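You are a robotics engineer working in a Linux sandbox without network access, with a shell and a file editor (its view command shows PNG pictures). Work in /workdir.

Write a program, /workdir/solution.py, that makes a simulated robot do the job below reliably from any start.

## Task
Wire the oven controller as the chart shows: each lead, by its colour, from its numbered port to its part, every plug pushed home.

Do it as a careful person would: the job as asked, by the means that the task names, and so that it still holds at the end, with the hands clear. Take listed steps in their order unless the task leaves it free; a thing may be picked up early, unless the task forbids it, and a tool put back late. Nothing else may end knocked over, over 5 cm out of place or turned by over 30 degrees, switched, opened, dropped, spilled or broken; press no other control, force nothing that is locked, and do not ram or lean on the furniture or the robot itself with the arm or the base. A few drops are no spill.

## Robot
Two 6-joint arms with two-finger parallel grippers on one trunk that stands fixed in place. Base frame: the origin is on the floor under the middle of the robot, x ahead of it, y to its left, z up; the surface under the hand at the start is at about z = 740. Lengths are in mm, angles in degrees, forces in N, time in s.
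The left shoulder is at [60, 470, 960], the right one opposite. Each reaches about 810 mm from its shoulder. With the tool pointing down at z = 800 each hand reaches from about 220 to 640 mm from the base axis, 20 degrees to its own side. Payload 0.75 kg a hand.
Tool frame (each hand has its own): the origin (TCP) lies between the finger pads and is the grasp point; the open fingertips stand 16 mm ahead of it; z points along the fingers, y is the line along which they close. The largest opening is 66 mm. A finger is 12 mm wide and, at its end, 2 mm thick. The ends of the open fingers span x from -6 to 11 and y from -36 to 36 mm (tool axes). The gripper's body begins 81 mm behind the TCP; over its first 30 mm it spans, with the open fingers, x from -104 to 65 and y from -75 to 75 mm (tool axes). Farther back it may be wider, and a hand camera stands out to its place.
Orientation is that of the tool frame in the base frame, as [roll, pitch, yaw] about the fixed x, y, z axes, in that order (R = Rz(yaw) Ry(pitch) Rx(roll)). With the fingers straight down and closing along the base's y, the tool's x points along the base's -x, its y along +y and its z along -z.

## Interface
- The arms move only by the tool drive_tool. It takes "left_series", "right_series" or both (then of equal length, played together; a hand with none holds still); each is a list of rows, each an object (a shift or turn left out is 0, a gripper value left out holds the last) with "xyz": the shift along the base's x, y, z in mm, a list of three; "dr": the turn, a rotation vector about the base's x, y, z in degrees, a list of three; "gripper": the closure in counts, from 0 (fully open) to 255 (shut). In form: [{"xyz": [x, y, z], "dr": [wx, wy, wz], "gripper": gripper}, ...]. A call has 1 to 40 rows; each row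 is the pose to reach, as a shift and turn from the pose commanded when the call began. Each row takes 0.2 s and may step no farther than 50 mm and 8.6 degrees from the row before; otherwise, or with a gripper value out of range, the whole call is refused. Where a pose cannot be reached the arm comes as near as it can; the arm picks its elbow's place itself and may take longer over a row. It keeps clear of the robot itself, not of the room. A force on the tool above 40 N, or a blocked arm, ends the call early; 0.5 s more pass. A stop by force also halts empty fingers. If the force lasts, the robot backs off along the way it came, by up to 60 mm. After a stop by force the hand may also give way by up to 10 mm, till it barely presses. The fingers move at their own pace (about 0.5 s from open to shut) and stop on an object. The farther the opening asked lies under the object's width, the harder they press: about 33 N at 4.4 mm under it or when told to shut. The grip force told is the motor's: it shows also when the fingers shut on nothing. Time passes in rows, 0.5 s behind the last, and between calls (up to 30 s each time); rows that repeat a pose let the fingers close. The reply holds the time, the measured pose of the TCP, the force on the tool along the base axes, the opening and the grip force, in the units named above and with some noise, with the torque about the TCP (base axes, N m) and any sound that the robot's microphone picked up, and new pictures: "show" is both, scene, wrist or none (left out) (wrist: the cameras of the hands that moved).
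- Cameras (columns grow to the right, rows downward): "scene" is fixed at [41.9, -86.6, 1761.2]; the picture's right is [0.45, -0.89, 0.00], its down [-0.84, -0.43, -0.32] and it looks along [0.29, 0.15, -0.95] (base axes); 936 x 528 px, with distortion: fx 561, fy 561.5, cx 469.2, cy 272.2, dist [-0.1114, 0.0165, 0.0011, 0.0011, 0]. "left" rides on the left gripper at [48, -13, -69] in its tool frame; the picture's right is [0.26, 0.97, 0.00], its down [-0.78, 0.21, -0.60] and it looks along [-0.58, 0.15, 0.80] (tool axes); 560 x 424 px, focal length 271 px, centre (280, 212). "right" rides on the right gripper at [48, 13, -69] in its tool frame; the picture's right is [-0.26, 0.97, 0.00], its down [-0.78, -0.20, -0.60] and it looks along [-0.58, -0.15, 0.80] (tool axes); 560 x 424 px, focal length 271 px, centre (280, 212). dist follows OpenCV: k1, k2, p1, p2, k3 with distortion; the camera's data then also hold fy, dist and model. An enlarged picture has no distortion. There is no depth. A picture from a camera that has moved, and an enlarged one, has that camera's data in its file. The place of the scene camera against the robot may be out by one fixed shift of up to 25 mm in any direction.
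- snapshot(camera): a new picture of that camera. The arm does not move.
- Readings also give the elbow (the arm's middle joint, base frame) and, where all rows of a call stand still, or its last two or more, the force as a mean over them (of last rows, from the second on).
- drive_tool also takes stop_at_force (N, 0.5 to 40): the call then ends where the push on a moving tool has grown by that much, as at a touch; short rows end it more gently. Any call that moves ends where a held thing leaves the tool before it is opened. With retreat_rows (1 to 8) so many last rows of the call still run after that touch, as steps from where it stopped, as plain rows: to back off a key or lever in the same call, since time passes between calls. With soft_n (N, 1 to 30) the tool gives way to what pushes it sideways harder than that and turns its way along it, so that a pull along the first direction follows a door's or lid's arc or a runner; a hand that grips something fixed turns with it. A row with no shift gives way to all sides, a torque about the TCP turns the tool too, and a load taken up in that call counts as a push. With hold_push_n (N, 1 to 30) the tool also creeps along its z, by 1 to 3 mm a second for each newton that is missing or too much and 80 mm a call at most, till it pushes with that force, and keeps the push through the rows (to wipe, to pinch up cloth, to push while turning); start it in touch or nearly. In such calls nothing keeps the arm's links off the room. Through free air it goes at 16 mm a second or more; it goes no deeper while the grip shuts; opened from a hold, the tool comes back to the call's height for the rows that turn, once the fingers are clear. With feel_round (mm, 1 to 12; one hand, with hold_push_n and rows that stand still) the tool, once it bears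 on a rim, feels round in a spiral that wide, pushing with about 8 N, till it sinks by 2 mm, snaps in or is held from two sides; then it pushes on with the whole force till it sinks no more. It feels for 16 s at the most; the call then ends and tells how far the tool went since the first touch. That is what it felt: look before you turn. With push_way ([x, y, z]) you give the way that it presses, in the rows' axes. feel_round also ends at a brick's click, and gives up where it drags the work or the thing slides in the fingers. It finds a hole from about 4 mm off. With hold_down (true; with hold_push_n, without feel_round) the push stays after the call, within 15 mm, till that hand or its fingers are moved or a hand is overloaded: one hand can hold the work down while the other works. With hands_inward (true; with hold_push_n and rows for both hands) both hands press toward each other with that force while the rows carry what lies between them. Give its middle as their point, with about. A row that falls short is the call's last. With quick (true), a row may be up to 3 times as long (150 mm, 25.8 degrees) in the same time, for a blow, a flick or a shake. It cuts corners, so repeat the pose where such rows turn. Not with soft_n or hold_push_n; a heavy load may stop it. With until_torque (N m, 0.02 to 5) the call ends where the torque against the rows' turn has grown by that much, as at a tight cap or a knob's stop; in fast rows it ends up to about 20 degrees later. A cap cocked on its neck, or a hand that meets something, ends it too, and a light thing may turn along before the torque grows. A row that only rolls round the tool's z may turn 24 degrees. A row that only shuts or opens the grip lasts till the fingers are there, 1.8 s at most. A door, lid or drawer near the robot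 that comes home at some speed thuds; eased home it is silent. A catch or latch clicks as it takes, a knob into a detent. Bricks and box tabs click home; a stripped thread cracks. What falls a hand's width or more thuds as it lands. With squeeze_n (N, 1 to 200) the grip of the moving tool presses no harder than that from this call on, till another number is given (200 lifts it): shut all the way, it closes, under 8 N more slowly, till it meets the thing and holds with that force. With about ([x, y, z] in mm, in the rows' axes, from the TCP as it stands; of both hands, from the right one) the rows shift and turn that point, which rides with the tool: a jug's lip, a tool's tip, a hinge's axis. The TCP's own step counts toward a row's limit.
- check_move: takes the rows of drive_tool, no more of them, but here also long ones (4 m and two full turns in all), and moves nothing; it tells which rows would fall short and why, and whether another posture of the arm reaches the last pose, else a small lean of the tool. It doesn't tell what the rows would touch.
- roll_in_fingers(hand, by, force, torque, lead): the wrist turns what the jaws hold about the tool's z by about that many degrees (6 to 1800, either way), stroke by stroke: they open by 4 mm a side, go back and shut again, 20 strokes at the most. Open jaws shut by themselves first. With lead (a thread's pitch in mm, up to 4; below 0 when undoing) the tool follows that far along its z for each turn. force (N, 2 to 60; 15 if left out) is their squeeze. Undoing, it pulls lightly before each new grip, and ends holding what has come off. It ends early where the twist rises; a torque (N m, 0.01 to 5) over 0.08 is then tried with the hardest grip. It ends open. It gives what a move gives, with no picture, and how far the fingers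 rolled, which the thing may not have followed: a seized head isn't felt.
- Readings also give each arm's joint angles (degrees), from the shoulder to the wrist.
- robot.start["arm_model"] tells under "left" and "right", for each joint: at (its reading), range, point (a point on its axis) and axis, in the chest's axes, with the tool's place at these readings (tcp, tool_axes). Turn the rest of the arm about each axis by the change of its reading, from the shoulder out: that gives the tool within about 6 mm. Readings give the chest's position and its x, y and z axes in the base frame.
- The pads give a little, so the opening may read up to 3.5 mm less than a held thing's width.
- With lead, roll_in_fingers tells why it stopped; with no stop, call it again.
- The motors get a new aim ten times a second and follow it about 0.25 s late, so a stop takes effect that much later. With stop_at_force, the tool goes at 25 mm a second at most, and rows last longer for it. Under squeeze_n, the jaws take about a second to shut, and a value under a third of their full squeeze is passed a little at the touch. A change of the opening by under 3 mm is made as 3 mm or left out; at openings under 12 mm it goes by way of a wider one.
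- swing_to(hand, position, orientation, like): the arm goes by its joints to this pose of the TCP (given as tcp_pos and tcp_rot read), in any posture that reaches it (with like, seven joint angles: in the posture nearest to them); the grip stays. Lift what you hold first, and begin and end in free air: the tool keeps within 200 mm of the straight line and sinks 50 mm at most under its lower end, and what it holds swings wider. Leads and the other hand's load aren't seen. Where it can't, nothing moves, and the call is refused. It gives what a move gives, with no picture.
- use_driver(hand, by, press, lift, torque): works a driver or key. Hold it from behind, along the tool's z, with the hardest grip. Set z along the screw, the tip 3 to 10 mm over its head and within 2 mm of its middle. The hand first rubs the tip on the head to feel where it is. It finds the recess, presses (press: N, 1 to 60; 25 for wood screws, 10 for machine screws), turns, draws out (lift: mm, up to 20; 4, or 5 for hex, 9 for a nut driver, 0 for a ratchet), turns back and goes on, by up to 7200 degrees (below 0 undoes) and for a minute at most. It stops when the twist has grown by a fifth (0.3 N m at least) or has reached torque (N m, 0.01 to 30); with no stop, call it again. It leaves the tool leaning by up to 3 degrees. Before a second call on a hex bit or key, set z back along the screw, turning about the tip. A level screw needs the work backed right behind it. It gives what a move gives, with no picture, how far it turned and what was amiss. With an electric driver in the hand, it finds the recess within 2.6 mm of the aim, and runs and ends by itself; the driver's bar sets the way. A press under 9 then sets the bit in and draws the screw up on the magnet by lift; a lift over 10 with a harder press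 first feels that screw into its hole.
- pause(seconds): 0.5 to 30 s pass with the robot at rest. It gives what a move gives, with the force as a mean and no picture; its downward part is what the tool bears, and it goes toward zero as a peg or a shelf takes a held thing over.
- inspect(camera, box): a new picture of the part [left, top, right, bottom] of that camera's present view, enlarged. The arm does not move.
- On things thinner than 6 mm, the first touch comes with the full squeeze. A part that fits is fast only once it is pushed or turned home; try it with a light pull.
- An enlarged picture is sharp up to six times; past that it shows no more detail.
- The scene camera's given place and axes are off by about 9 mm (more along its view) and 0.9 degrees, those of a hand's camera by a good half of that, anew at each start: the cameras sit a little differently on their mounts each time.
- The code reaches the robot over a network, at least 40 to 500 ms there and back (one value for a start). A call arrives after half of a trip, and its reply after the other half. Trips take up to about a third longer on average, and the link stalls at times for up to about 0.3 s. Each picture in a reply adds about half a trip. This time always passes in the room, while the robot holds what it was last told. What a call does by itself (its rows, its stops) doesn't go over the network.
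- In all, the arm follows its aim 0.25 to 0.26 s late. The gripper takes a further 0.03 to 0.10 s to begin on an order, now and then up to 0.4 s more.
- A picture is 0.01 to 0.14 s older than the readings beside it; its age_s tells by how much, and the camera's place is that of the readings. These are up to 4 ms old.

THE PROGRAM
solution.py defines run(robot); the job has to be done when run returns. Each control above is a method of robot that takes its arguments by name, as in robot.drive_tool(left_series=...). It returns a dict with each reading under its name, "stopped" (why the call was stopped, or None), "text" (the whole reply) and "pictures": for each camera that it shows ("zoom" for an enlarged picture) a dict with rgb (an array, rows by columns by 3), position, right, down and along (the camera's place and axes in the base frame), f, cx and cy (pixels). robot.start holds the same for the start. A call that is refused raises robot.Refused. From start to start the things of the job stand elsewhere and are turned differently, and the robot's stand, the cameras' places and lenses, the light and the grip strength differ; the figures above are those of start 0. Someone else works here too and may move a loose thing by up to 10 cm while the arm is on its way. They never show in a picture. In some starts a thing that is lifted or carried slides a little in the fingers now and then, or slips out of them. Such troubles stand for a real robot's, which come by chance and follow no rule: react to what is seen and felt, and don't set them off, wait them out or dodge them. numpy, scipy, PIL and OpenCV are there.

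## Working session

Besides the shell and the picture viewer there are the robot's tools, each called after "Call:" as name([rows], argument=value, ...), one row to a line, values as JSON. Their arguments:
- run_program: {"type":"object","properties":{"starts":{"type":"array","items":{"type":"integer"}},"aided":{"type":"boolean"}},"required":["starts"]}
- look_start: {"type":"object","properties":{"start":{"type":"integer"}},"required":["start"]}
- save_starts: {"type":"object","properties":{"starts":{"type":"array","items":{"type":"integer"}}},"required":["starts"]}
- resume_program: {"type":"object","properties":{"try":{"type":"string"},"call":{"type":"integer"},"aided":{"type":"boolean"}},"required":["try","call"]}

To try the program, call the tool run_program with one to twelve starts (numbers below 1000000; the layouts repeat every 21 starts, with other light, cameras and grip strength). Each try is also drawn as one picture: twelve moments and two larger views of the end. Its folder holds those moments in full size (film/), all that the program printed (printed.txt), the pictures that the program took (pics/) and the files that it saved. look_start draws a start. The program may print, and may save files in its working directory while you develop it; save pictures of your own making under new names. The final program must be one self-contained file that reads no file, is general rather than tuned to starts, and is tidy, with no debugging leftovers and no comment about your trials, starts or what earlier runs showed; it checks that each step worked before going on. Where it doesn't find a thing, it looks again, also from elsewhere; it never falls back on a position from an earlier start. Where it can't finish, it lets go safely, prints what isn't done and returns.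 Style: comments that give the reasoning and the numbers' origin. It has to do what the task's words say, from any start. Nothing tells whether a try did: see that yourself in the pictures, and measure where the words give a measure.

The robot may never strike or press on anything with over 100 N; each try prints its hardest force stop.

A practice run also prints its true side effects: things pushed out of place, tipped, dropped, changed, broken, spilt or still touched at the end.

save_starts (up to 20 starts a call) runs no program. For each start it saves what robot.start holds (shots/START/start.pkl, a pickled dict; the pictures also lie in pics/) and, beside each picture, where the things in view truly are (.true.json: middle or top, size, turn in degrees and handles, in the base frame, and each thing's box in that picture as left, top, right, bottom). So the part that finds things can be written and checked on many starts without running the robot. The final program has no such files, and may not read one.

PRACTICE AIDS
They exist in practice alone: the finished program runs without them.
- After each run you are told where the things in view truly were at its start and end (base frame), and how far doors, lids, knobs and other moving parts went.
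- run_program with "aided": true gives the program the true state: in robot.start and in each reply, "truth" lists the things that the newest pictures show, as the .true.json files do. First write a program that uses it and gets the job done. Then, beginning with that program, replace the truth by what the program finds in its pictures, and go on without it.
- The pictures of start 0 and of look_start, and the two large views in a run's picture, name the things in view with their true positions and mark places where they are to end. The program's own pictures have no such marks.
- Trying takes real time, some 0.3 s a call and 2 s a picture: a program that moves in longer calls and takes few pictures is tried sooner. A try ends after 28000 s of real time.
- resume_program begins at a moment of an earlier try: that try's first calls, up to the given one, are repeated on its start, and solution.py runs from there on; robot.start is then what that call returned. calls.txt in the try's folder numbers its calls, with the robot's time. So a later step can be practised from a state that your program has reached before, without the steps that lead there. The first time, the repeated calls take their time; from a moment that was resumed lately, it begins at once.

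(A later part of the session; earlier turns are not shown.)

Call:
run_program(starts=[665523,796577,32620,799457,468340,513722,625920,289585,967004,63165,281886,384857])

```text
start 665523: the program ran to its end; ended at 6500 s after 5743 calls; force stops 3, the hardest at 60 N; side effects: octl yellow lead a on the floor; octl yellow lead b on the floor; octl green lead a on the floor; octl green lead b on the floor; picture: runs/050_start665523/film.png
truly, at the start (base frame, mm): red lead middle [256.0, 331.0, 743.0]; red plug middle [380.0, 371.0, 747.0], turned -83.0 degrees; red plug middle [386.0, 319.0, 747.0], turned -83.0 degrees; white lead middle [291.0, 126.0, 743.0]; white plug middle [422.0, 140.0, 747.0], turned -95.0 degrees; white plug middle [418.0, 88.0, 747.0], turned -95.0 degrees; blue lead middle [288.0, -129.0, 745.0]; blue plug middle [393.0, -45.0, 747.0], turned -64.0 degrees; blue plug middle [412.0, -98.0, 747.0], turned -63.0 degrees; yellow lead middle [316.0, -217.0, 743.0]; yellow plug middle [449.0, -185.0, 747.0], turned -89.0 degrees; yellow plug middle [441.0, -238.0, 747.0], turned -85.0 degrees; green lead middle [315.0, -259.0, 745.0]; green plug middle [438.0, -303.0, 747.0], turned -122.0 degrees; green plug middle [409.0, -347.0, 747.0], turned -122.0 degrees
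truly, at the end (base frame, mm): red lead middle [382.0, -127.0, 758.0]; red plug middle [491.0, 20.0, 780.0], turned -90.0 degrees; red plug middle [491.0, -280.0, 780.0], turned -90.0 degrees; white lead middle [385.0, -218.0, 755.0]; white plug middle [491.0, -60.0, 780.0], turned -90.0 degrees; white plug middle [491.0, -375.0, 780.0], turned -90.0 degrees; blue lead middle [382.0, -36.0, 757.0]; blue plug middle [491.0, -175.0, 780.0], turned 90.0 degrees; blue plug middle [491.0, 100.0, 780.0], turned 90.0 degrees
Trying again: the right hand was held back
Trying again: the right hand was held back
Trying again: a green plug is nowhere to be seen
Trying again: a green plug is nowhere to be seen
Trying again: a yellow plug is nowhere to be seen
Trying again: a yellow plug is nowhere to be seen
Trying again: a yellow plug is nowhere to be seen
Trying again: a yellow plug is nowhere to be seen
Trying again: a green plug is nowhere to be seen
Trying again: a green plug is nowhere to be seen
Trying again: a green plug is nowhere to be seen
Trying again: a green plug is nowhere to be seen
Trying again: a yellow plug is nowhere to be seen
Trying again: a yellow plug is nowhere to be seen
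Trying again: a yellow plug is nowhere to be seen
Trying again: a yellow plug is nowhere to be seen
Trying again: a green plug is nowhere to be seen
Trying again: a green plug is nowhere to be seen
Trying again: a green plug is nowhere to be seen
Trying again: a green plug is nowhere to be seen
Trying again: a yellow plug is nowhere to be seen
Not done: no plug is known to be home in port 2, port 4, FONTE, SONDA.

start 796577: the program ran to its end; ended at 1610 s after 1330 calls; force stops 1, the hardest at 40 N; side effects: none; picture: runs/050_start796577/film.png
truly, at the start (base frame, mm): red lead middle [310.0, 274.0, 744.0]; red plug middle [438.0, 301.0, 747.0], turned -89.0 degrees; red plug middle [439.0, 249.0, 747.0], turned -91.0 degrees; white lead middle [328.0, 194.0, 743.0]; white plug middle [460.0, 184.0, 747.0], turned -105.0 degrees; white plug middle [446.0, 134.0, 747.0], turned -105.0 degrees; blue lead middle [320.0, -49.0, 743.0]; blue plug middle [447.0, -20.0, 747.0], turned -89.0 degrees; blue plug middle [448.0, -72.0, 747.0], turned -89.0 degrees; yellow lead middle [265.0, -182.0, 743.0]; yellow plug middle [394.0, -146.0, 747.0], turned -87.0 degrees; yellow plug middle [396.0, -197.0, 747.0], turned -85.0 degrees; green lead middle [305.0, -227.0, 744.0]; green plug middle [433.0, -247.0, 747.0], turned -107.0 degrees; green plug middle [419.0, -293.0, 747.0], turned -114.0 degrees
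truly, at the end (base frame, mm): red lead middle [382.0, -129.0, 757.0]; red plug middle [491.0, 20.0, 780.0], turned -90.0 degrees; red plug middle [491.0, -280.0, 780.0], turned -90.0 degrees; white lead middle [384.0, -217.0, 756.0]; white plug middle [491.0, -60.0, 780.0], turned -90.0 degrees; white plug middle [491.0, -375.0, 780.0], turned -90.0 degrees; blue lead middle [378.0, -33.0, 756.0]; blue plug middle [491.0, 100.0, 780.0], turned -90.0 degrees; blue plug middle [491.0, -175.0, 780.0], turned -90.0 degrees; yellow lead middle [401.0, 74.0, 765.0]; yellow plug middle [491.0, -20.0, 780.0], turned -90.0 degrees; yellow plug middle [491.0, 205.0, 780.0], turned -90.0 degrees; green lead middle [377.0, 190.0, 757.0]; green plug middle [491.0, 330.0, 780.0], turned -90.0 degrees; green plug middle [491.0, 60.0, 780.0], turned -90.0 degrees
Trying again: the fingers closed to 0.0 mm, not on the green barrel
Trying again: the fingers closed to 0.0 mm, not on the green barrel
Trying again: the green plug is not under the hand
Trying again: the fingers closed to 0.0 mm, not on the green barrel
Trying again: the fingers closed to 2.0 mm, not on the green barrel
Trying again: the fingers closed to 10.1 mm, not on the green barrel
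Trying again: the green plug does not sit well in the fingers
All ten plugs are home.

start 32620: the program ran to its end; ended at 1658 s after 1112 calls; force stops 1, the hardest at 40 N; side effects: none; picture: runs/050_start32620/film.png
truly, at the start (base frame, mm): red lead middle [317.0, 230.0, 743.0]; red plug middle [413.0, 319.0, 747.0], turned -58.0 degrees; red plug middle [440.0, 275.0, 747.0], turned -58.0 degrees; white lead middle [299.0, 86.0, 744.0]; white plug middle [402.0, 170.0, 747.0], turned -62.0 degrees; white plug middle [426.0, 124.0, 747.0], turned -61.0 degrees; blue lead middle [264.0, 104.0, 744.0]; blue plug middle [390.0, 57.0, 747.0], turned -121.0 degrees; blue plug middle [357.0, 19.0, 747.0], turned -121.0 degrees; yellow lead middle [322.0, -140.0, 743.0]; yellow plug middle [451.0, -169.0, 747.0], turned -114.0 degrees; yellow plug middle [430.0, -216.0, 747.0], turned -114.0 degrees; green lead middle [293.0, -333.0, 743.0]; green plug middle [414.0, -285.0, 747.0], turned -80.0 degrees; green plug middle [423.0, -336.0, 747.0], turned -80.0 degrees
truly, at the end (base frame, mm): red lead middle [383.0, -127.0, 757.0]; red plug middle [491.0, 20.0, 780.0], turned -90.0 degrees; red plug middle [491.0, -280.0, 780.0], turned -90.0 degrees; white lead middle [384.0, -216.0, 760.0]; white plug middle [491.0, -375.0, 780.0], turned 90.0 degrees; white plug middle [491.0, -60.0, 780.0], turned 90.0 degrees; blue lead middle [379.0, -38.0, 758.0]; blue plug middle [491.0, -175.0, 780.0], turned 90.0 degrees; blue plug middle [491.0, 100.0, 780.0], turned 90.0 degrees; yellow lead middle [368.0, 85.0, 756.0]; yellow plug middle [491.0, 205.0, 780.0], turned -90.0 degrees; yellow plug middle [491.0, -20.0, 780.0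], turned -90.0 degrees; green lead middle [376.0, 193.0, 758.0]; green plug middle [491.0, 330.0, 780.0], turned -90.0 degrees; green plug middle [491.0, 60.0, 780.0], turned -90.0 degrees
Trying again: the white plug does not sit well in the fingers
All ten plugs are home.

start 799457: the program ran to its end; ended at 1695 s after 1012 calls; force stops 0; side effects: none; picture: runs/050_start799457/film.png
truly, at the start (base frame, mm): red lead middle [282.0, 313.0, 742.0]; red plug middle [412.0, 324.0, 747.0], turned -97.0 degrees; red plug middle [406.0, 272.0, 747.0], turned -97.0 degrees; white lead middle [366.0, 175.0, 743.0]; white plug middle [493.0, 137.0, 747.0], turned -118.0 degrees; white plug middle [468.0, 91.0, 747.0], turned -118.0 degrees; blue lead middle [337.0, -44.0, 743.0]; blue plug middle [449.0, 24.0, 747.0], turned -70.0 degrees; blue plug middle [466.0, -25.0, 747.0], turned -70.0 degrees; yellow lead middle [360.0, -188.0, 743.0]; yellow plug middle [486.0, -147.0, 747.0], turned -83.0 degrees; yellow plug middle [493.0, -197.0, 747.0], turned -88.0 degrees; green lead middle [379.0, -246.0, 744.0]; green plug middle [509.0, -251.0, 747.0], turned -103.0 degrees; green plug middle [497.0, -302.0, 747.0], turned -102.0 degrees
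truly, at the end (base frame, mm): red lead middle [432.0, -131.0, 757.0]; red plug middle [541.0, 20.0, 780.0], turned -90.0 degrees; red plug middle [541.0, -280.0, 780.0], turned -90.0 degrees; white lead middle [449.0, -214.0, 770.0]; white plug middle [541.0, -375.0, 780.0], turned -90.0 degrees; white plug middle [541.0, -60.0, 780.0], turned -90.0 degrees; blue lead middle [428.0, -37.0, 755.0]; blue plug middle [541.0, 100.0, 780.0], turned -90.0 degrees; blue plug middle [541.0, -175.0, 780.0], turned -90.0 degrees; yellow lead middle [418.0, 89.0, 759.0]; yellow plug middle [541.0, -20.0, 780.0], turned 90.0 degrees; yellow plug middle [541.0, 205.0, 780.0], turned 90.0 degrees; green lead middle [426.0, 192.0, 757.0]; green plug middle [541.0, 330.0, 780.0], turned -90.0 degrees; green plug middle [541.0, 60.0, 780.0], turned -90.0 degrees
All ten plugs are home.

start 468340: the program ran to its end; ended at 1460 s after 1059 calls; force stops 0; side effects: none; picture: runs/050_start468340/film.png
truly, at the start (base frame, mm): red lead middle [259.0, 356.0, 741.0]; red plug middle [387.0, 380.0, 747.0], turned -91.0 degrees; red plug middle [386.0, 330.0, 747.0], turned -91.0 degrees; white lead middle [333.0, 173.0, 744.0]; white plug middle [460.0, 210.0, 747.0], turned -86.0 degrees; white plug middle [465.0, 158.0, 747.0], turned -85.0 degrees; blue lead middle [372.0, 76.0, 743.0]; blue plug middle [501.0, 96.0, 747.0], turned -94.0 degrees; yellow lead middle [301.0, -115.0, 744.0]; yellow plug middle [396.0, -24.0, 747.0], turned -55.0 degrees; yellow plug middle [426.0, -66.0, 747.0], turned -55.0 degrees; green lead middle [305.0, -199.0, 744.0]; green plug middle [435.0, -206.0, 747.0], turned -105.0 degrees; green plug middle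 [423.0, -257.0, 747.0], turned -104.0 degrees
truly, at the end (base frame, mm): red lead middle [431.0, -28.0, 762.0]; red plug middle [541.0, 120.0, 780.0], turned -90.0 degrees; red plug middle [541.0, -180.0, 780.0], turned -90.0 degrees; white lead middle [436.0, -108.0, 758.0]; white plug middle [541.0, 40.0, 780.0], turned -90.0 degrees; white plug middle [541.0, -275.0, 780.0], turned -90.0 degrees; blue lead middle [429.0, 63.0, 757.0]; blue plug middle [541.0, -75.0, 780.0], turned 90.0 degrees; blue plug middle [541.0, 200.0, 780.0], turned 90.0 degrees; yellow lead middle [419.0, 192.0, 758.0]; yellow plug middle [541.0, 80.0, 780.0], turned 90.0 degrees; yellow plug middle [541.0, 305.0, 780.0], turned 90.0 degrees; green lead middle [425.0, 294.0, 759.0]; green plug middle [541.0, 430.0, 780.0], turned -90.0 degrees; green plug middle [541.0, 160.0, 780.0], turned -90.0 degrees
All ten plugs are home.

start 513722: the program ran to its end; ended at 1558 s after 973 calls; force stops 1, the hardest at 40 N; side effects: none; picture: runs/050_start513722/film.png
truly, at the start (base frame, mm): red lead middle [324.0, 338.0, 743.0]; red plug middle [448.0, 379.0, 747.0], turned -83.0 degrees; red plug middle [454.0, 328.0, 747.0], turned -83.0 degrees; white lead middle [309.0, 164.0, 744.0]; white plug middle [443.0, 172.0, 747.0], turned -95.0 degrees; white plug middle [432.0, 119.0, 747.0], turned -100.0 degrees; blue lead middle [284.0, 76.0, 743.0]; blue plug middle [414.0, 55.0, 747.0], turned -107.0 degrees; blue plug middle [395.0, 7.0, 747.0], turned -112.0 degrees; yellow lead middle [278.0, -60.0, 743.0]; yellow plug middle [411.0, -53.0, 747.0], turned -98.0 degrees; yellow plug middle [403.0, -105.0, 747.0], turned -98.0 degrees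; green lead middle [268.0, -241.0, 743.0]; green plug middle [398.0, -259.0, 747.0], turned -109.0 degrees; green plug middle [380.0, -308.0, 747.0], turned -109.0 degrees
truly, at the end (base frame, mm): red lead middle [383.0, -75.0, 757.0]; red plug middle [491.0, 70.0, 780.0], turned -90.0 degrees; white lead middle [384.0, -167.0, 755.0]; white plug middle [491.0, -10.0, 780.0], turned -90.0 degrees; white plug middle [491.0, -325.0, 780.0], turned -90.0 degrees; blue lead middle [413.0, 1.0, 769.0]; blue plug middle [491.0, 150.0, 780.0], turned -90.0 degrees; yellow lead middle [368.0, 142.0, 756.0]; yellow plug middle [491.0, 255.0, 780.0], turned -90.0 degrees; yellow plug middle [491.0, 30.0, 780.0], turned -90.0 degrees; green lead middle [375.0, 242.0, 758.0]; green plug middle [491.0, 380.0, 780.0], turned -90.0 degrees; green plug middle [491.0, 110.0, 780.0], turned -90.0 degrees
All ten plugs are home.

start 625920: the program ran to its end; ended at 1458 s after 1055 calls; force stops 0; side effects: none; picture: runs/050_start625920/film.png
truly, at the start (base frame, mm): red lead middle [281.0, 380.0, 742.0]; red plug middle [412.0, 380.0, 747.0], turned -101.0 degrees; red plug middle [402.0, 330.0, 747.0], turned -101.0 degrees; white lead middle [326.0, 115.0, 743.0]; white plug middle [435.0, 191.0, 747.0], turned -67.0 degrees; white plug middle [454.0, 143.0, 747.0], turned -65.0 degrees; blue lead middle [359.0, 45.0, 744.0]; blue plug middle [484.0, 85.0, 747.0], turned -84.0 degrees; blue plug middle [489.0, 33.0, 747.0], turned -84.0 degrees; yellow lead middle [343.0, -79.0, 743.0]; yellow plug middle [461.0, -20.0, 747.0], turned -75.0 degrees; yellow plug middle [475.0, -70.0, 747.0], turned -75.0 degrees; green lead middle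 [326.0, -333.0, 743.0]; green plug middle [443.0, -274.0, 747.0], turned -75.0 degrees; green plug middle [456.0, -324.0, 747.0], turned -75.0 degrees
truly, at the end (base frame, mm): red lead middle [432.0, -80.0, 758.0]; red plug middle [541.0, 70.0, 780.0], turned -90.0 degrees; red plug middle [541.0, -230.0, 780.0], turned -90.0 degrees; white lead middle [452.0, -165.0, 770.0]; white plug middle [541.0, -325.0, 780.0], turned -90.0 degrees; white plug middle [541.0, -10.0, 780.0], turned -90.0 degrees; blue lead middle [429.0, 11.0, 758.0]; blue plug middle [541.0, -125.0, 780.0], turned 90.0 degrees; blue plug middle [541.0, 150.0, 780.0], turned 90.0 degrees; yellow lead middle [417.0, 140.0, 757.0]; yellow plug middle [541.0, 255.0, 780.0], turned -90.0 degrees; yellow plug middle [541.0, 30.0, 780.0], turned -90.0 degrees; green lead middle [425.0, 242.0, 758.0]; green plug middle [541.0, 380.0, 780.0], turned -90.0 degrees; green plug middle [541.0, 110.0, 780.0], turned -90.0 degrees
All ten plugs are home.

start 289585: the program ran to its end; ended at 1568 s after 1038 calls; force stops 0; side effects: none; picture: runs/050_start289585/film.png
truly, at the start (base frame, mm): red lead middle [346.0, 442.0, 743.0]; red plug middle [470.0, 483.0, 747.0], turned -83.0 degrees; red plug middle [476.0, 432.0, 747.0], turned -83.0 degrees; white lead middle [321.0, 182.0, 744.0]; white plug middle [450.0, 218.0, 747.0], turned -82.0 degrees; white plug middle [451.0, 165.0, 747.0], turned -87.0 degrees; blue lead middle [325.0, 134.0, 744.0]; blue plug middle [454.0, 97.0, 747.0], turned -114.0 degrees; blue plug middle [425.0, 61.0, 747.0], turned -113.0 degrees; yellow lead middle [395.0, -104.0, 743.0]; yellow plug middle [488.0, -9.0, 747.0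], turned -56.0 degrees; yellow plug middle [516.0, -52.0, 747.0], turned -55.0 degrees; green lead middle [362.0, -327.0, 743.0]; green plug middle [471.0, -256.0, 747.0], turned -69.0 degrees; green plug middle [490.0, -304.0, 747.0], turned -69.0 degrees
truly, at the end (base frame, mm): red lead middle [432.0, -27.0, 759.0]; red plug middle [541.0, 120.0, 780.0], turned -90.0 degrees; red plug middle [541.0, -180.0, 780.0], turned -90.0 degrees; white lead middle [434.0, -114.0, 757.0]; white plug middle [541.0, 40.0, 780.0], turned -90.0 degrees; white plug middle [541.0, -275.0, 780.0], turned -90.0 degrees; blue lead middle [429.0, 61.0, 758.0]; blue plug middle [541.0, -75.0, 780.0], turned 90.0 degrees; blue plug middle [541.0, 200.0, 780.0], turned 90.0 degrees; yellow lead middle [418.0, 190.0, 755.0]; yellow plug middle [541.0, 305.0, 780.0], turned -90.0 degrees; yellow plug middle [541.0, 80.0, 780.0], turned -90.0 degrees; green lead middle [426.0, 293.0, 760.0]; green plug middle [541.0, 160.0, 780.0], turned 90.0 degrees; green plug middle [541.0, 430.0, 780.0], turned 90.0 degrees
All ten plugs are home.

start 967004: the program ran to its end; ended at 1693 s after 1100 calls; force stops 0; side effects: none; picture: runs/050_start967004/film.png
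truly, at the start (base frame, mm): red lead middle [318.0, 220.0, 743.0]; red plug middle [427.0, 291.0, 747.0], turned -68.0 degrees; red plug middle [447.0, 243.0, 747.0], turned -68.0 degrees; white lead middle [283.0, 164.0, 744.0]; white plug middle [416.0, 154.0, 747.0], turned -104.0 degrees; white plug middle [401.0, 104.0, 747.0], turned -106.0 degrees; blue lead middle [310.0, -102.0, 743.0]; blue plug middle [400.0, -12.0, 747.0], turned -59.0 degrees; blue plug middle [434.0, -52.0, 747.0], turned -58.0 degrees; yellow lead middle [322.0, -120.0, 744.0]; yellow plug middle [460.0, -137.0, 747.0], turned -101.0 degrees; yellow plug middle [429.0, -191.0, 747.0], turned -115.0 degrees; green lead middle [314.0, -391.0, 743.0]; green plug middle [414.0, -306.0, 747.0], turned -61.0 degrees; green plug middle [439.0, -352.0, 747.0], turned -61.0 degrees
truly, at the end (base frame, mm): red lead middle [424.0, -119.0, 786.0]; red plug middle [491.0, 20.0, 780.0], turned -90.0 degrees; red plug middle [491.0, -280.0, 780.0], turned -90.0 degrees; white lead middle [383.0, -215.0, 763.0]; white plug middle [491.0, -375.0, 780.0], turned 90.0 degrees; white plug middle [491.0, -60.0, 780.0], turned 90.0 degrees; blue lead middle [411.0, -53.0, 759.0]; blue plug middle [491.0, -175.0, 780.0], turned -90.0 degrees; blue plug middle [491.0, 100.0, 780.0], turned -90.0 degrees; yellow lead middle [420.0, 43.0, 778.0]; yellow plug middle [491.0, 205.0, 780.0], turned -90.0 degrees; yellow plug middle [491.0, -20.0, 780.0], turned -90.0 degrees; green lead middle [376.0, 192.0, 757.0]; green plug middle [491.0, 330.0, 780.0], turned -90.0 degrees; green plug middle [491.0, 60.0, 780.0], turned -90.0 degrees
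All ten plugs are home.

start 63165: the program ran to its end; ended at 1414 s after 1042 calls; force stops 0; side effects: none; picture: runs/050_start63165/film.png
truly, at the start (base frame, mm): red lead middle [314.0, 342.0, 743.0]; red plug middle [427.0, 408.0, 747.0], turned -71.0 degrees; red plug middle [443.0, 359.0, 747.0], turned -71.0 degrees; white lead middle [359.0, 185.0, 743.0]; white plug middle [467.0, 262.0, 747.0], turned -66.0 degrees; white plug middle [488.0, 215.0, 747.0], turned -66.0 degrees; blue lead middle [350.0, 15.0, 744.0]; blue plug middle [425.0, 111.0, 747.0], turned -54.0 degrees; blue plug middle [486.0, 65.0, 747.0], turned -61.0 degrees; yellow lead middle [337.0, -17.0, 743.0]; yellow plug middle [464.0, -56.0, 747.0], turned -119.0 degrees; yellow plug middle [439.0, -102.0, 747.0], turned -118.0 degrees; green lead middle [298.0, -261.0, 743.0]; green plug middle [427.0, -279.0, 747.0], turned -109.0 degrees; green plug middle [410.0, -328.0, 747.0], turned -109.0 degrees
truly, at the end (base frame, mm): red lead middle [432.0, -78.0, 758.0]; red plug middle [541.0, 70.0, 780.0], turned -90.0 degrees; red plug middle [541.0, -230.0, 780.0], turned -90.0 degrees; white lead middle [434.0, -165.0, 757.0]; white plug middle [541.0, -10.0, 780.0], turned -90.0 degrees; white plug middle [541.0, -325.0, 780.0], turned -90.0 degrees; blue lead middle [429.0, 11.0, 757.0]; blue plug middle [541.0, -125.0, 780.0], turned 90.0 degrees; yellow lead middle [417.0, 140.0, 756.0]; yellow plug middle [541.0, 30.0, 780.0], turned -90.0 degrees; green lead middle [426.0, 242.0, 758.0]; green plug middle [541.0, 380.0, 780.0], turned -90.0 degrees
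All ten plugs are home.

start 281886: the program ran to its end; ended at 1355 s after 999 calls; force stops 2, the hardest at 40 N; side effects: none; picture: runs/050_start281886/film.png
truly, at the start (base frame, mm): red lead middle [323.0, 383.0, 743.0]; red plug middle [453.0, 390.0, 747.0], turned -98.0 degrees; red plug middle [446.0, 339.0, 747.0], turned -98.0 degrees; white lead middle [321.0, 132.0, 743.0]; white plug middle [423.0, 207.0, 747.0], turned -62.0 degrees; white plug middle [452.0, 171.0, 747.0], turned -67.0 degrees; blue lead middle [281.0, 3.0, 743.0]; blue plug middle [407.0, -4.0, 747.0], turned -106.0 degrees; blue plug middle [402.0, -57.0, 747.0], turned -106.0 degrees; yellow lead middle [323.0, -122.0, 743.0]; yellow plug middle [454.0, -144.0, 747.0], turned -111.0 degrees; yellow plug middle [435.0, -192.0, 747.0], turned -111.0 degrees; green lead middle [306.0, -307.0, 743.0]; green plug middle [436.0, -307.0, 747.0], turned -102.0 degrees; green plug middle [426.0, -358.0, 747.0], turned -102.0 degrees
truly, at the end (base frame, mm): red lead middle [382.0, -127.0, 759.0]; red plug middle [491.0, 20.0, 780.0], turned -90.0 degrees; red plug middle [491.0, -280.0, 780.0], turned -90.0 degrees; white lead middle [384.0, -216.0, 756.0]; white plug middle [491.0, -60.0, 780.0], turned -90.0 degrees; white plug middle [491.0, -375.0, 780.0], turned -90.0 degrees; blue lead middle [378.0, -36.0, 755.0]; blue plug middle [491.0, 100.0, 780.0], turned -90.0 degrees; blue plug middle [491.0, -175.0, 780.0], turned -90.0 degrees; yellow lead middle [368.0, 93.0, 756.0]; yellow plug middle [491.0, 205.0, 780.0], turned -90.0 degrees; yellow plug middle [491.0, -20.0, 780.0], turned -90.0 degrees; green lead middle [375.0, 192.0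, 758.0]; green plug middle [491.0, 330.0, 780.0], turned -90.0 degrees; green plug middle [491.0, 60.0, 780.0], turned -90.0 degrees
All ten plugs are home.

start 384857: the program ran to its end; ended at 1861 s after 1082 calls; force stops 1, the hardest at 40 N; side effects: none; picture: runs/050_start384857/film.png
truly, at the start (base frame, mm): red lead middle [323.0, 230.0, 743.0]; red plug middle [423.0, 314.0, 747.0], turned -62.0 degrees; red plug middle [449.0, 269.0, 747.0], turned -62.0 degrees; white lead middle [312.0, 176.0, 745.0]; white plug middle [440.0, 145.0, 747.0], turned -114.0 degrees; white plug middle [421.0, 99.0, 747.0], turned -110.0 degrees; blue lead middle [324.0, 9.0, 743.0]; blue plug middle [447.0, -34.0, 747.0], turned -121.0 degrees; blue plug middle [421.0, -78.0, 747.0], turned -121.0 degrees; yellow lead middle [301.0, -144.0, 743.0]; yellow plug middle [430.0, -172.0, 747.0], turned -113.0 degrees; yellow plug middle [410.0, -219.0, 747.0], turned -113.0 degrees; green lead middle [314.0, -292.0, 743.0]; green plug middle [444.0, -301.0, 747.0], turned -105.0 degrees; green plug middle [431.0, -351.0, 747.0], turned -105.0 degrees
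truly, at the end (base frame, mm): red lead middle [383.0, -127.0, 756.0]; red plug middle [491.0, 20.0, 780.0], turned -90.0 degrees; red plug middle [491.0, -280.0, 780.0], turned -90.0 degrees; white lead middle [419.0, -212.0, 767.0]; white plug middle [491.0, -375.0, 780.0], turned -90.0 degrees; white plug middle [491.0, -60.0, 780.0], turned -90.0 degrees; blue lead middle [379.0, -36.0, 755.0]; blue plug middle [491.0, 100.0, 780.0], turned -90.0 degrees; blue plug middle [491.0, -175.0, 780.0], turned -90.0 degrees; yellow lead middle [368.0, 89.0, 755.0]; yellow plug middle [491.0, -20.0, 780.0], turned -90.0 degrees; green lead middle [376.0, 192.0, 758.0]; green plug middle [491.0, 330.0, 780.0], turned -90.0 degrees; green plug middle [491.0, 60.0, 780.0], turned -90.0 degrees
All ten plugs are home.
```

```bash
cd /workdir; grep -n "MOVE\|TROUBLE\|stopped\|thud\|cords \|draw\|UNWIND\|at grasp" runs/050_start665523/log.txt | head -40 | cut -c1-250
```

```text
58:[15 18s] MOVE green [ -93.05 -361.85  -31.47] right (0, 0) [-112. -612.    0.] 3.91 (-1, 549) HOIST -492.0
66:[18 24s] MOVE green [ -93.05 -361.85  -31.47] right (0, 0) [-112. -612.    0.] 3.91 (-1, 549) HOIST -492.0
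74:[20 27s] MOVE green [ -92.92 -361.77  -31.77] right (0, 0) [-112. -612.    0.] 2.91 (-1, 549) HOIST -492.0
80:[22 30s] cords False -2 0 7.84 5.94
88:[27 37s] at grasp [ 0.11 -0.28  0.16  1.22  0.45  1.13] 28.0 12.6
217:[81 117s] MOVE yellow [ -62.7  -315.16  -18.03] right (25, 0) [-112. -564.    0.] 4.77 (-1, 445) HOIST -444.0
224:[83 120s] MOVE yellow [ -62.5  -314.95  -17.86] right (25, 0) [-112. -564.    0.] 3.77 (-1, 445) HOIST -444.0
230:[85 123s] cords True -8 -8 228.51 124.75
240:[91 130s] at grasp [ 0.33 -0.37 -0.02  0.52  0.99  2.34] 28.0 12.9
241:[91 130s] draw -1 [np.True_, np.True_, np.True_, np.True_]
512:[192 278s] MOVE green [-132.11 -533.34   -4.67] right (0, 0) [-232. -612.  -25.] 19.74 (-1, 618) 
522:[194 281s] MOVE green [-132.11 -533.34   -4.67] right (0, 0) [-232. -612.  -25.] 19.57 (-1, 618) 
533:[196 283s] MOVE green [-131.36 -532.73   -3.72] right (0, 0) [-232. -612.  -25.] 18.63 (-1, 618) 
539:[198 285s] cords True 0 4 157.48 101.3
549:[204 293s] at grasp [-0.16 -0.36 -0.27  2.11 -1.85  2.64] 28.0 12.7
550:[204 293s] draw -1 [np.True_, np.True_, np.True_, np.True_]
644:[234 326s] MOVE green [-131.81 -600.77   -1.32] right (0, 0) [-112. -540.    0.] 100.83 (-1, 663) 
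653:[236 328s] MOVE green [-131.01 -600.78   -0.36] right (0, 0) [-112. -540.    0.] 99.71 (-1, 663) 
659:[238 331s] cords True -4 0 323.03 158.14
667:[243 337s] at grasp [ 0.15 -0.32 -0.09  1.35  0.34  0.94] 28.0 12.6
668:[243 337s] draw -1 [np.True_, np.True_, np.True_, np.True_]
722:[267 364s] MOVE green [-113.55 -540.93    2.57] right (0, 0) [-112. -612.    0.] 19.07 (-1, 670) HOIST -492.0
732:[269 365s] MOVE green [-113.98 -540.98    1.8 ] right (0, 0) [-112. -612.    0.] 17.85 (-1, 670) HOIST -492.0
738:[271 367s] cords False -2 0 9.2 6.43
746:[276 374s] at grasp [ 0.07 -0.27  0.02  2.44 -0.4   1.01] 28.0 12.6
904:[330 448s] MOVE green [-168.2  -555.73   51.99] right (0, 0) [-232. -612.  -25.] 18.58 (-1, 615) 
917:[332 450s] MOVE green [-167.66 -555.13   50.08] right (0, 0) [-232. -612.  -25.] 17.95 (-1, 615) 
923:[334 454s] cords True -2 -2 235.39 191.79
931:[339 461s] at grasp [ 0.04 -0.08 -0.17  0.78  0.73  3.53] 28.0 12.6
932:[339 461s] draw -1 [np.True_, np.True_, np.True_, np.True_]
983:[360 486s] MOVE white [-86.85  68.5   -5.71] left (30, 0) [-112.  -60.    0.] 2.67 None HOIST 60.0
993:[363 491s] MOVE white [-86.81  68.6   -5.18] left (30, 0) [-112.  -60.    0.] 2.67 None HOIST 60.0
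1001:[365 493s] MOVE white [-86.79  68.72  -5.34] left (30, 0) [-112.  -60.    0.] 1.67 None HOIST 60.0
1007:[367 496s] cords False -2 0 1.75 1.75
1017:[373 504s] at grasp [-0.09 -0.45  0.07  1.08 -1.62  2.08] 28.0 12.3
1151:[427 583s] MOVE green [-230.52 -618.55  -19.77] right (0, 0) [-112. -588.  -25.] 33.02 (-1, 641) 
1165:[430 589s] MOVE green [-229.28 -616.63  -19.98] right (0, 0) [-112. -588.  -25.] 32.23 (-1, 641) 
1171:[432 591s] cords True 0 4 438.09 258.24
1178:[437 597s] send right 2 [-226.25 -617.18   28.87] q [-33.  12. 144.   2.  24. -11.] lag [-0.41  3.66 -0.35  0.48 -1.98  0.21] F [-1.3  0.8 23.7] 27.8 stopped in row 2 (right hand): the force on the tool passed its limit at 60 N (the readings are
1183:[439 600s] TROUBLE the right hand was held back
```

View /workdir/runs/050_start665523/film.png

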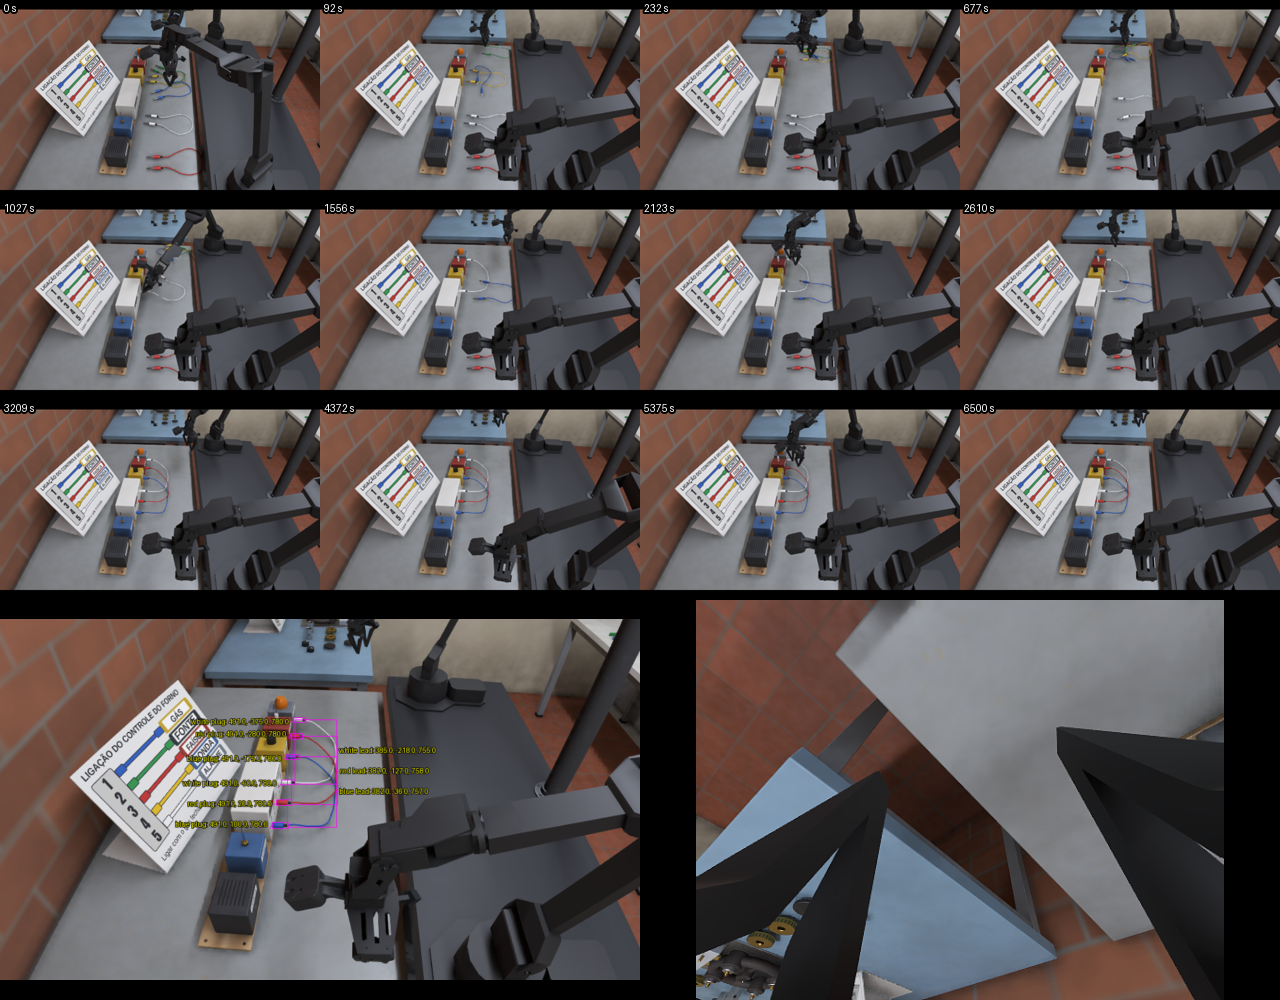

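```bash
cd /workdir && awk -F'[][ ]' '$2>=15 && $2<=1100' runs/050_start665523/log.txt | grep "MOVE\|TROUBLE\|stopped\|heard: [^s]\|at grasp\|order\| plugs " | awk '/MOVE/{m=$0;next} /order/{o=$0;next} / plugs /{p=$0;next} /at grasp/{print p; print o; print m;next} {print}' | cut -c1-210 | head -90; grep "picture" runs/050_start665523/log.txt | awk '{print $1}' | tr -d '[' | head -75 | tr '\n' ' '
```

```text
[20 27s] plugs g[ -64. -318.  -32.] g[ -93. -362.  -32.] b[-110.  -70.   23.] w[-82. 120.  -5.] b[ -91. -124.   25.] w[-87.  69.  -5.] y[ -62. -260.    4.] y[ -55. -206.    1.] r[-124.  350.    7.] r[-118.  298
[15 18s] order ('blue', 'white', 'red', 'yellow', 'green') {'white': Bay(side=1, edge=np.float64(130.0)), 'yellow': Bay(side=-1, edge=np.float64(445.0)), 'green': Bay(side=-1, edge=np.float64(549.0))} []
[20 27s] MOVE green [ -92.92 -361.77  -31.77] right (0, 0) [-112. -612.    0.] 2.91 (-1, 549) HOIST -492.0
[83 120s] plugs y[ -62. -315.  -18.] g[-132. -532.   -6.] g[-113. -611.   -2.] r[-118.  298.    6.] r[-124.  350.    6.] w[-82. 120.  -6.] w[-87.  69.  -6.] y[ -55. -205.   -1.] b[ -81. -223.   91.] b[-113. -12
[81 117s] order ('blue', 'white', 'red', 'yellow', 'green') {'white': Bay(side=1, edge=np.float64(130.0)), 'yellow': Bay(side=-1, edge=np.float64(445.0))} [('blue', 1), ('yellow', 1)]
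[83 120s] MOVE yellow [ -62.5  -314.95  -17.86] right (25, 0) [-112. -564.    0.] 3.77 (-1, 445) HOIST -444.0
[196 283s] plugs g[-113. -611.    0.] y[-110. -566.   -0.] g[-131. -533.   -4.] b[-168. -509.   90.] y[-121. -457.    7.] r[-117.  298.    7.] w[-87.  68.  -6.] w[-82. 120.  -5.] r[-124.  350.    8.] b[-192. -4
[192 278s] order ('white', 'blue', 'red', 'yellow', 'green') {'yellow': Bay(side=-1, edge=np.float64(509.78754605788663)), 'green': Bay(side=-1, edge=np.float64(618.1816613339304))} [('blue', 1)]
[196 283s] MOVE green [-131.36 -532.73   -3.72] right (0, 0) [-232. -612.  -25.] 18.63 (-1, 618) 
[236 328s] plugs g[-131. -601.   -0.] y[-151. -558.    0.] y[-121. -458.    7.] b[-254. -543.  164.] g[-231. -611.  -29.] b[-267. -522.  149.] r[-117.  298.    7.] w[-87.  68.  -6.] w[-82. 120.  -5.] r[-124.  3
[234 326s] order ('white', 'red', 'yellow', 'blue', 'green') {'blue': Bay(side=-1, edge=np.float64(559.28691006697)), 'green': Bay(side=-1, edge=np.float64(663.28691006697))} [('blue', 1)]
[236 328s] MOVE green [-131.01 -600.78   -0.36] right (0, 0) [-112. -540.    0.] 99.71 (-1, 663) 
[269 365s] plugs y[-121. -457.    8.] g[-114. -541.    2.] y[-169. -566.  -11.] b[-254. -543.  164.] g[-231. -611.  -29.] b[-267. -522.  149.] r[-117.  298.    7.] w[-87.  68.  -6.] w[-82. 120.  -5.] r[-124.  3
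[267 364s] order ('white', 'red', 'yellow', 'blue', 'green') {'blue': Bay(side=-1, edge=np.float64(565.515298036252)), 'green': Bay(side=-1, edge=np.float64(669.515298036252))} [('blue', 1), ('green', -1)]
[269 365s] MOVE green [-113.98 -540.98    1.8 ] right (0, 0) [-112. -612.    0.] 17.85 (-1, 670) HOIST -492.0
[332 450s] plugs g[-115. -611.   -8.] g[-168. -555.   50.] y[-122. -548.  -16.] y[-117. -463.   38.] b[-208. -511.  128.] b[-214. -486.  -26.] r[-118.  298.    6.] r[-124.  350.    6.] w[-87.  69.  -6.] w[-82. 
[330 448s] order ('white', 'blue', 'red', 'yellow', 'green') {'yellow': Bay(side=-1, edge=np.float64(510.7367954345103)), 'green': Bay(side=-1, edge=np.float64(614.7367954345103))} [('blue', 1)]
[332 450s] MOVE green [-167.66 -555.13   50.08] right (0, 0) [-232. -612.  -25.] 17.95 (-1, 615) 
[365 493s] plugs w[-82. 120.  -5.] w[-87.  69.  -5.] g[-230. -617.  -20.] g[-189. -645.  -18.] y[-182. -588.  -34.] b[-225. -530.   80.] y[-122. -548.  -16.] y[-117. -463.   38.] b[-208. -511.  128.] b[-214. -4
[360 486s] order ('white', 'blue', 'red', 'yellow', 'green') {} [('blue', 1)]
[365 493s] MOVE white [-86.79  68.72  -5.34] left (30, 0) [-112.  -60.    0.] 1.67 None HOIST 60.0
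[437 597s] send right 2 [-226.25 -617.18   28.87] q [-33.  12. 144.   2.  24. -11.] lag [-0.41  3.66 -0.35  0.48 -1.98  0.21] F [-1.3  0.8 23.7] 27.8 stopped in row 2 (right hand): the force on the tool passed 
[439 600s] TROUBLE the right hand was held back
[448 610s] send right 2 [-241.17 -631.29   28.54] q [-38.  11. 145.   3.  23.  -8.] lag [ 1.52  2.45 -0.14 -0.98 -1.95  0.36] F [-4.3 -3.4  6. ] 28.5 stopped in row 2 (right hand): the force on the tool passed 
[450 612s] TROUBLE the right hand was held back
[452 615s] plugs y[-128. -472.   36.] y[-183. -592.  -19.] g[-197. -661.  -30.] g[-236. -629.  -27.] w[-112.  -61.   -1.] w[-145.   72.   24.] r[-124.  350.    6.] r[-118.  298.    6.] b[-209. -474.   87.] b[-2
[450 612s] order ('white', 'blue', 'red', 'yellow', 'green') {'yellow': Bay(side=-1, edge=np.float64(531.3304710001565))} [('blue', 1), ('blue', -1), ('green', 1), ('yellow', 1), ('yellow', -1)]
[452 615s] MOVE yellow [-128.15 -471.73   35.87] right (0, 0) [-112. -612.    0.] 1.99 (-1, 531) HOIST -492.0
[516 706s] plugs g[-170. -669. -134.] b[-133. -452.  126.] y[-110. -502.   22.] g[-121. -537.  112.] y[-108. -621.   -8.] r[-118.  298.    6.] r[-124.  350.    6.] w[-112.  -61.   -0.] w[-145.   72.   24.] b[-1
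[513 702s] order ('white', 'blue', 'red', 'yellow', 'green') {'green': Bay(side=-1, edge=np.float64(619.7047809769125))} [('blue', 1), ('blue', -1), ('green', 1), ('green', -1)]
[516 706s] MOVE green [-120.64 -537.29  111.98] right (8, 0) [-112. -564.    0.] 20.07 (-1, 620) HOIST -444.0
[536 734s] send right 4 [-115.82 -564.94  157.74] q [-22.   0. 124.  19.  52. -88.] lag [-1.04 -1.85  0.01  1.2  -0.11 -1.28] F [ 9.8 -4.1 -3.9] 12.6  heard: thud
[584 807s] plugs g[-116. -562.  -25.] y[-109. -536.   -3.] g[-113. -476.   42.] b[-126. -454.   86.] y[-115. -637.  -31.] b[-168. -461.  117.] r[-118.  298.    6.] r[-124.  350.    6.] w[-112.  -61.   -1.] w[-1
[582 805s] order ('white', 'blue', 'red', 'green', 'yellow') {'yellow': Bay(side=-1, edge=np.float64(562.0620630043489))} [('blue', 1), ('blue', -1)]
[584 807s] MOVE yellow [-108.61 -536.     -3.28] right (0, 0) [-232. -564.   25.] 6.19 (-1, 562) 
[615 844s] plugs g[-209. -614.  -46.] y[-128. -636.    6.] y[-230. -563.   30.] g[-113. -476.   42.] b[-126. -454.   86.] b[-168. -461.  117.] r[-118.  298.    6.] r[-124.  350.    6.] w[-112.  -61.   -1.] w[-1
[613 842s] order ('white', 'blue', 'red', 'green', 'yellow') {'yellow': Bay(side=-1, edge=np.float64(614.1001175203385))} [('blue', 1), ('blue', -1), ('green', 1)]
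[615 844s] MOVE yellow [-230.15 -563.1    29.53] right (15, -180) [-112. -588.    0.] 16.51 (-1, 614) 
[653 897s] plugs y[-113. -589.   18.] y[-146. -667.   12.] g[-205. -617.  -63.] g[-175. -527.   16.] b[-127. -455.   79.] b[-168. -461.  119.] r[-118.  298.    6.] r[-124.  350.    6.] w[-112.  -61.   -1.] w[-1
[651 895s] order ('white', 'blue', 'red', 'green', 'yellow') {'yellow': Bay(side=-1, edge=np.float64(617.0533285555429))} [('blue', 1), ('blue', -1), ('green', 1), ('yellow', 1)]
[653 897s] MOVE yellow [-113.16 -589.06   18.12] right (0, 0) [-132. -564.   25.] 34.13 (-1, 617) 
[686 936s] plugs y[-131. -564.   28.] g[-249. -622.  -44.] y[-146. -665.   11.] g[-176. -526.   16.] b[-127. -454.   76.] b[-168. -461.  119.] r[-118.  298.    6.] r[-124.  350.    6.] w[-112.  -61.   -1.] w[-1
[684 934s] order ('white', 'blue', 'red', 'green', 'yellow') {'yellow': Bay(side=-1, edge=np.float64(621.5144956043936))} [('blue', 1), ('blue', -1), ('green', 1), ('yellow', 1)]
[686 936s] MOVE yellow [-130.8  -564.22   27.61] right (0, 0) [-132. -612.   25.] 11.33 (-1, 622) 
[703 961s] plugs w[-113.  -61.    1.] y[-146. -665.   11.] y[-130. -609.   12.] g[-249. -622.  -44.] g[-176. -526.   16.] b[-127. -454.   76.] b[-168. -461.  119.] r[-118.  298.    6.] r[-124.  350.    6.] w[-1
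[699 954s] order ('white', 'blue', 'red', 'green', 'yellow') {} [('blue', 1), ('blue', -1), ('green', 1), ('yellow', 1)]
[703 961s] MOVE white [-112.73  -60.65    0.88] right (15, 0) [-112. -252.    0.] 7.76 None 
[718 984s] plugs w[-142.   63.   69.] w[-115. -254.  -36.] y[-146. -665.   11.] y[-130. -609.   12.] g[-249. -622.  -44.] g[-176. -526.   16.] b[-127. -454.   76.] b[-168. -461.  119.] r[-118.  298.    6.] r[-1
[716 981s] order ('white', 'blue', 'red', 'green', 'yellow') {} [('blue', 1), ('blue', -1), ('green', 1), ('yellow', 1), ('white', 1)]
[718 984s] MOVE white [-141.73   62.93   69.23] right (30, 0) port 5 4.84 None 
[759 1035s] plugs w[-114. -253.  -43.] y[-146. -665.   11.] y[-130. -609.   12.] g[-249. -622.  -44.] g[-176. -526.   16.] b[-127. -454.   76.] b[-168. -461.  119.] r[-118.  298.    6.] r[-124.  350.    6.]
[757 1032s] order ('white', 'blue', 'red', 'green', 'yellow') {} [('blue', 1), ('blue', -1), ('green', 1), ('yellow', 1), ('white', 1)]
[759 1035s] MOVE white [-114.13 -252.91  -42.71] right (20, 0) ALARME 1.81 None 
[809 1100s] plugs y[-130. -610.   11.] g[-178. -526.   12.] b[-128. -458.   82.] b[-166. -461.  116.] r[-124.  350.    7.] r[-118.  298.    6.] g[-247. -625.  -41.] y[-146. -665.   10.]
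[804 1091s] order ('blue', 'red', 'green', 'yellow') {} [('blue', 1), ('blue', -1), ('green', 1), ('yellow', 1)]
[809 1100s] MOVE blue [-128.24 -458.12   81.8 ] right (20, 0) [-112.  -60.    0.] 1.7 None HOIST -180.0
[847 1147s] send right 2 [-129.76 -456.18  492.71] q [  4. -40. 109.   5.  51.  -1.] lag [-1.52 -1.49 -0.16  1.12 -1.77 -1.53] F [ 2.   2.  -5.7] 12.3  heard: thud, thud, thud, thud
4 6 8 10 12 15 18 20 22 69 71 73 76 78 81 83 85 136 138 140 143 145 148 150 152 154 156 158 160 162 164 166 168 170 172 175 178 181 184 187 189 192 194 196 198 228 230 232 234 236 238 267 269 271 318 320 322 325 327 330 332 334 360 363 365 367 415 418 420 422 425 427 430 432 441 
```

```bash
cd /workdir && cat dev/pics.py; python3 dev/pics.py runs/050_start665523 4 0.75 79 83 85 189 191 198 233 266 328 358 430 432
```

```text
# pics.py run cols scale call... : montage of tape pictures (nearest picture at or after the call), hand pictures turned upright
import sys,pickle,cv2,numpy as np; sys.path.insert(0,'.'); from lib0 import stream
T=stream(sys.argv[1]+'/tape.pkl'); cols,sc=int(sys.argv[2]),float(sys.argv[3]); ims=[]
for n in map(int,sys.argv[4:]):
    while not T[n][2]['pictures']: n+=1
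    k,p=next(iter(T[n][2]['pictures'].items())); im=cv2.imdecode(p['rgb'],1)[...,::-1]
    if k!='scene': im=im[::-1,::-1]
    im=cv2.resize(np.ascontiguousarray(im),(int(560*sc),int(560*sc*im.shape[0]/im.shape[1])),interpolation=cv2.INTER_CUBIC if sc*560>im.shape[1] else cv2.INTER_AREA)
    cv2.putText(im,f'{n} {k}',(5,15),0,.5,(0,255,255),1); ims.append(im)
H=max(i.shape[0] for i in ims);W=ims[0].shape[1]; M=np.zeros(((len(ims)+cols-1)//cols*H,cols*W,3),np.uint8)
for k,i in enumerate(ims): M[k//cols*H:k//cols*H+i.shape[0],k%cols*W:k%cols*W+W]=i
cv2.imwrite('tmp/m.png',M)
```

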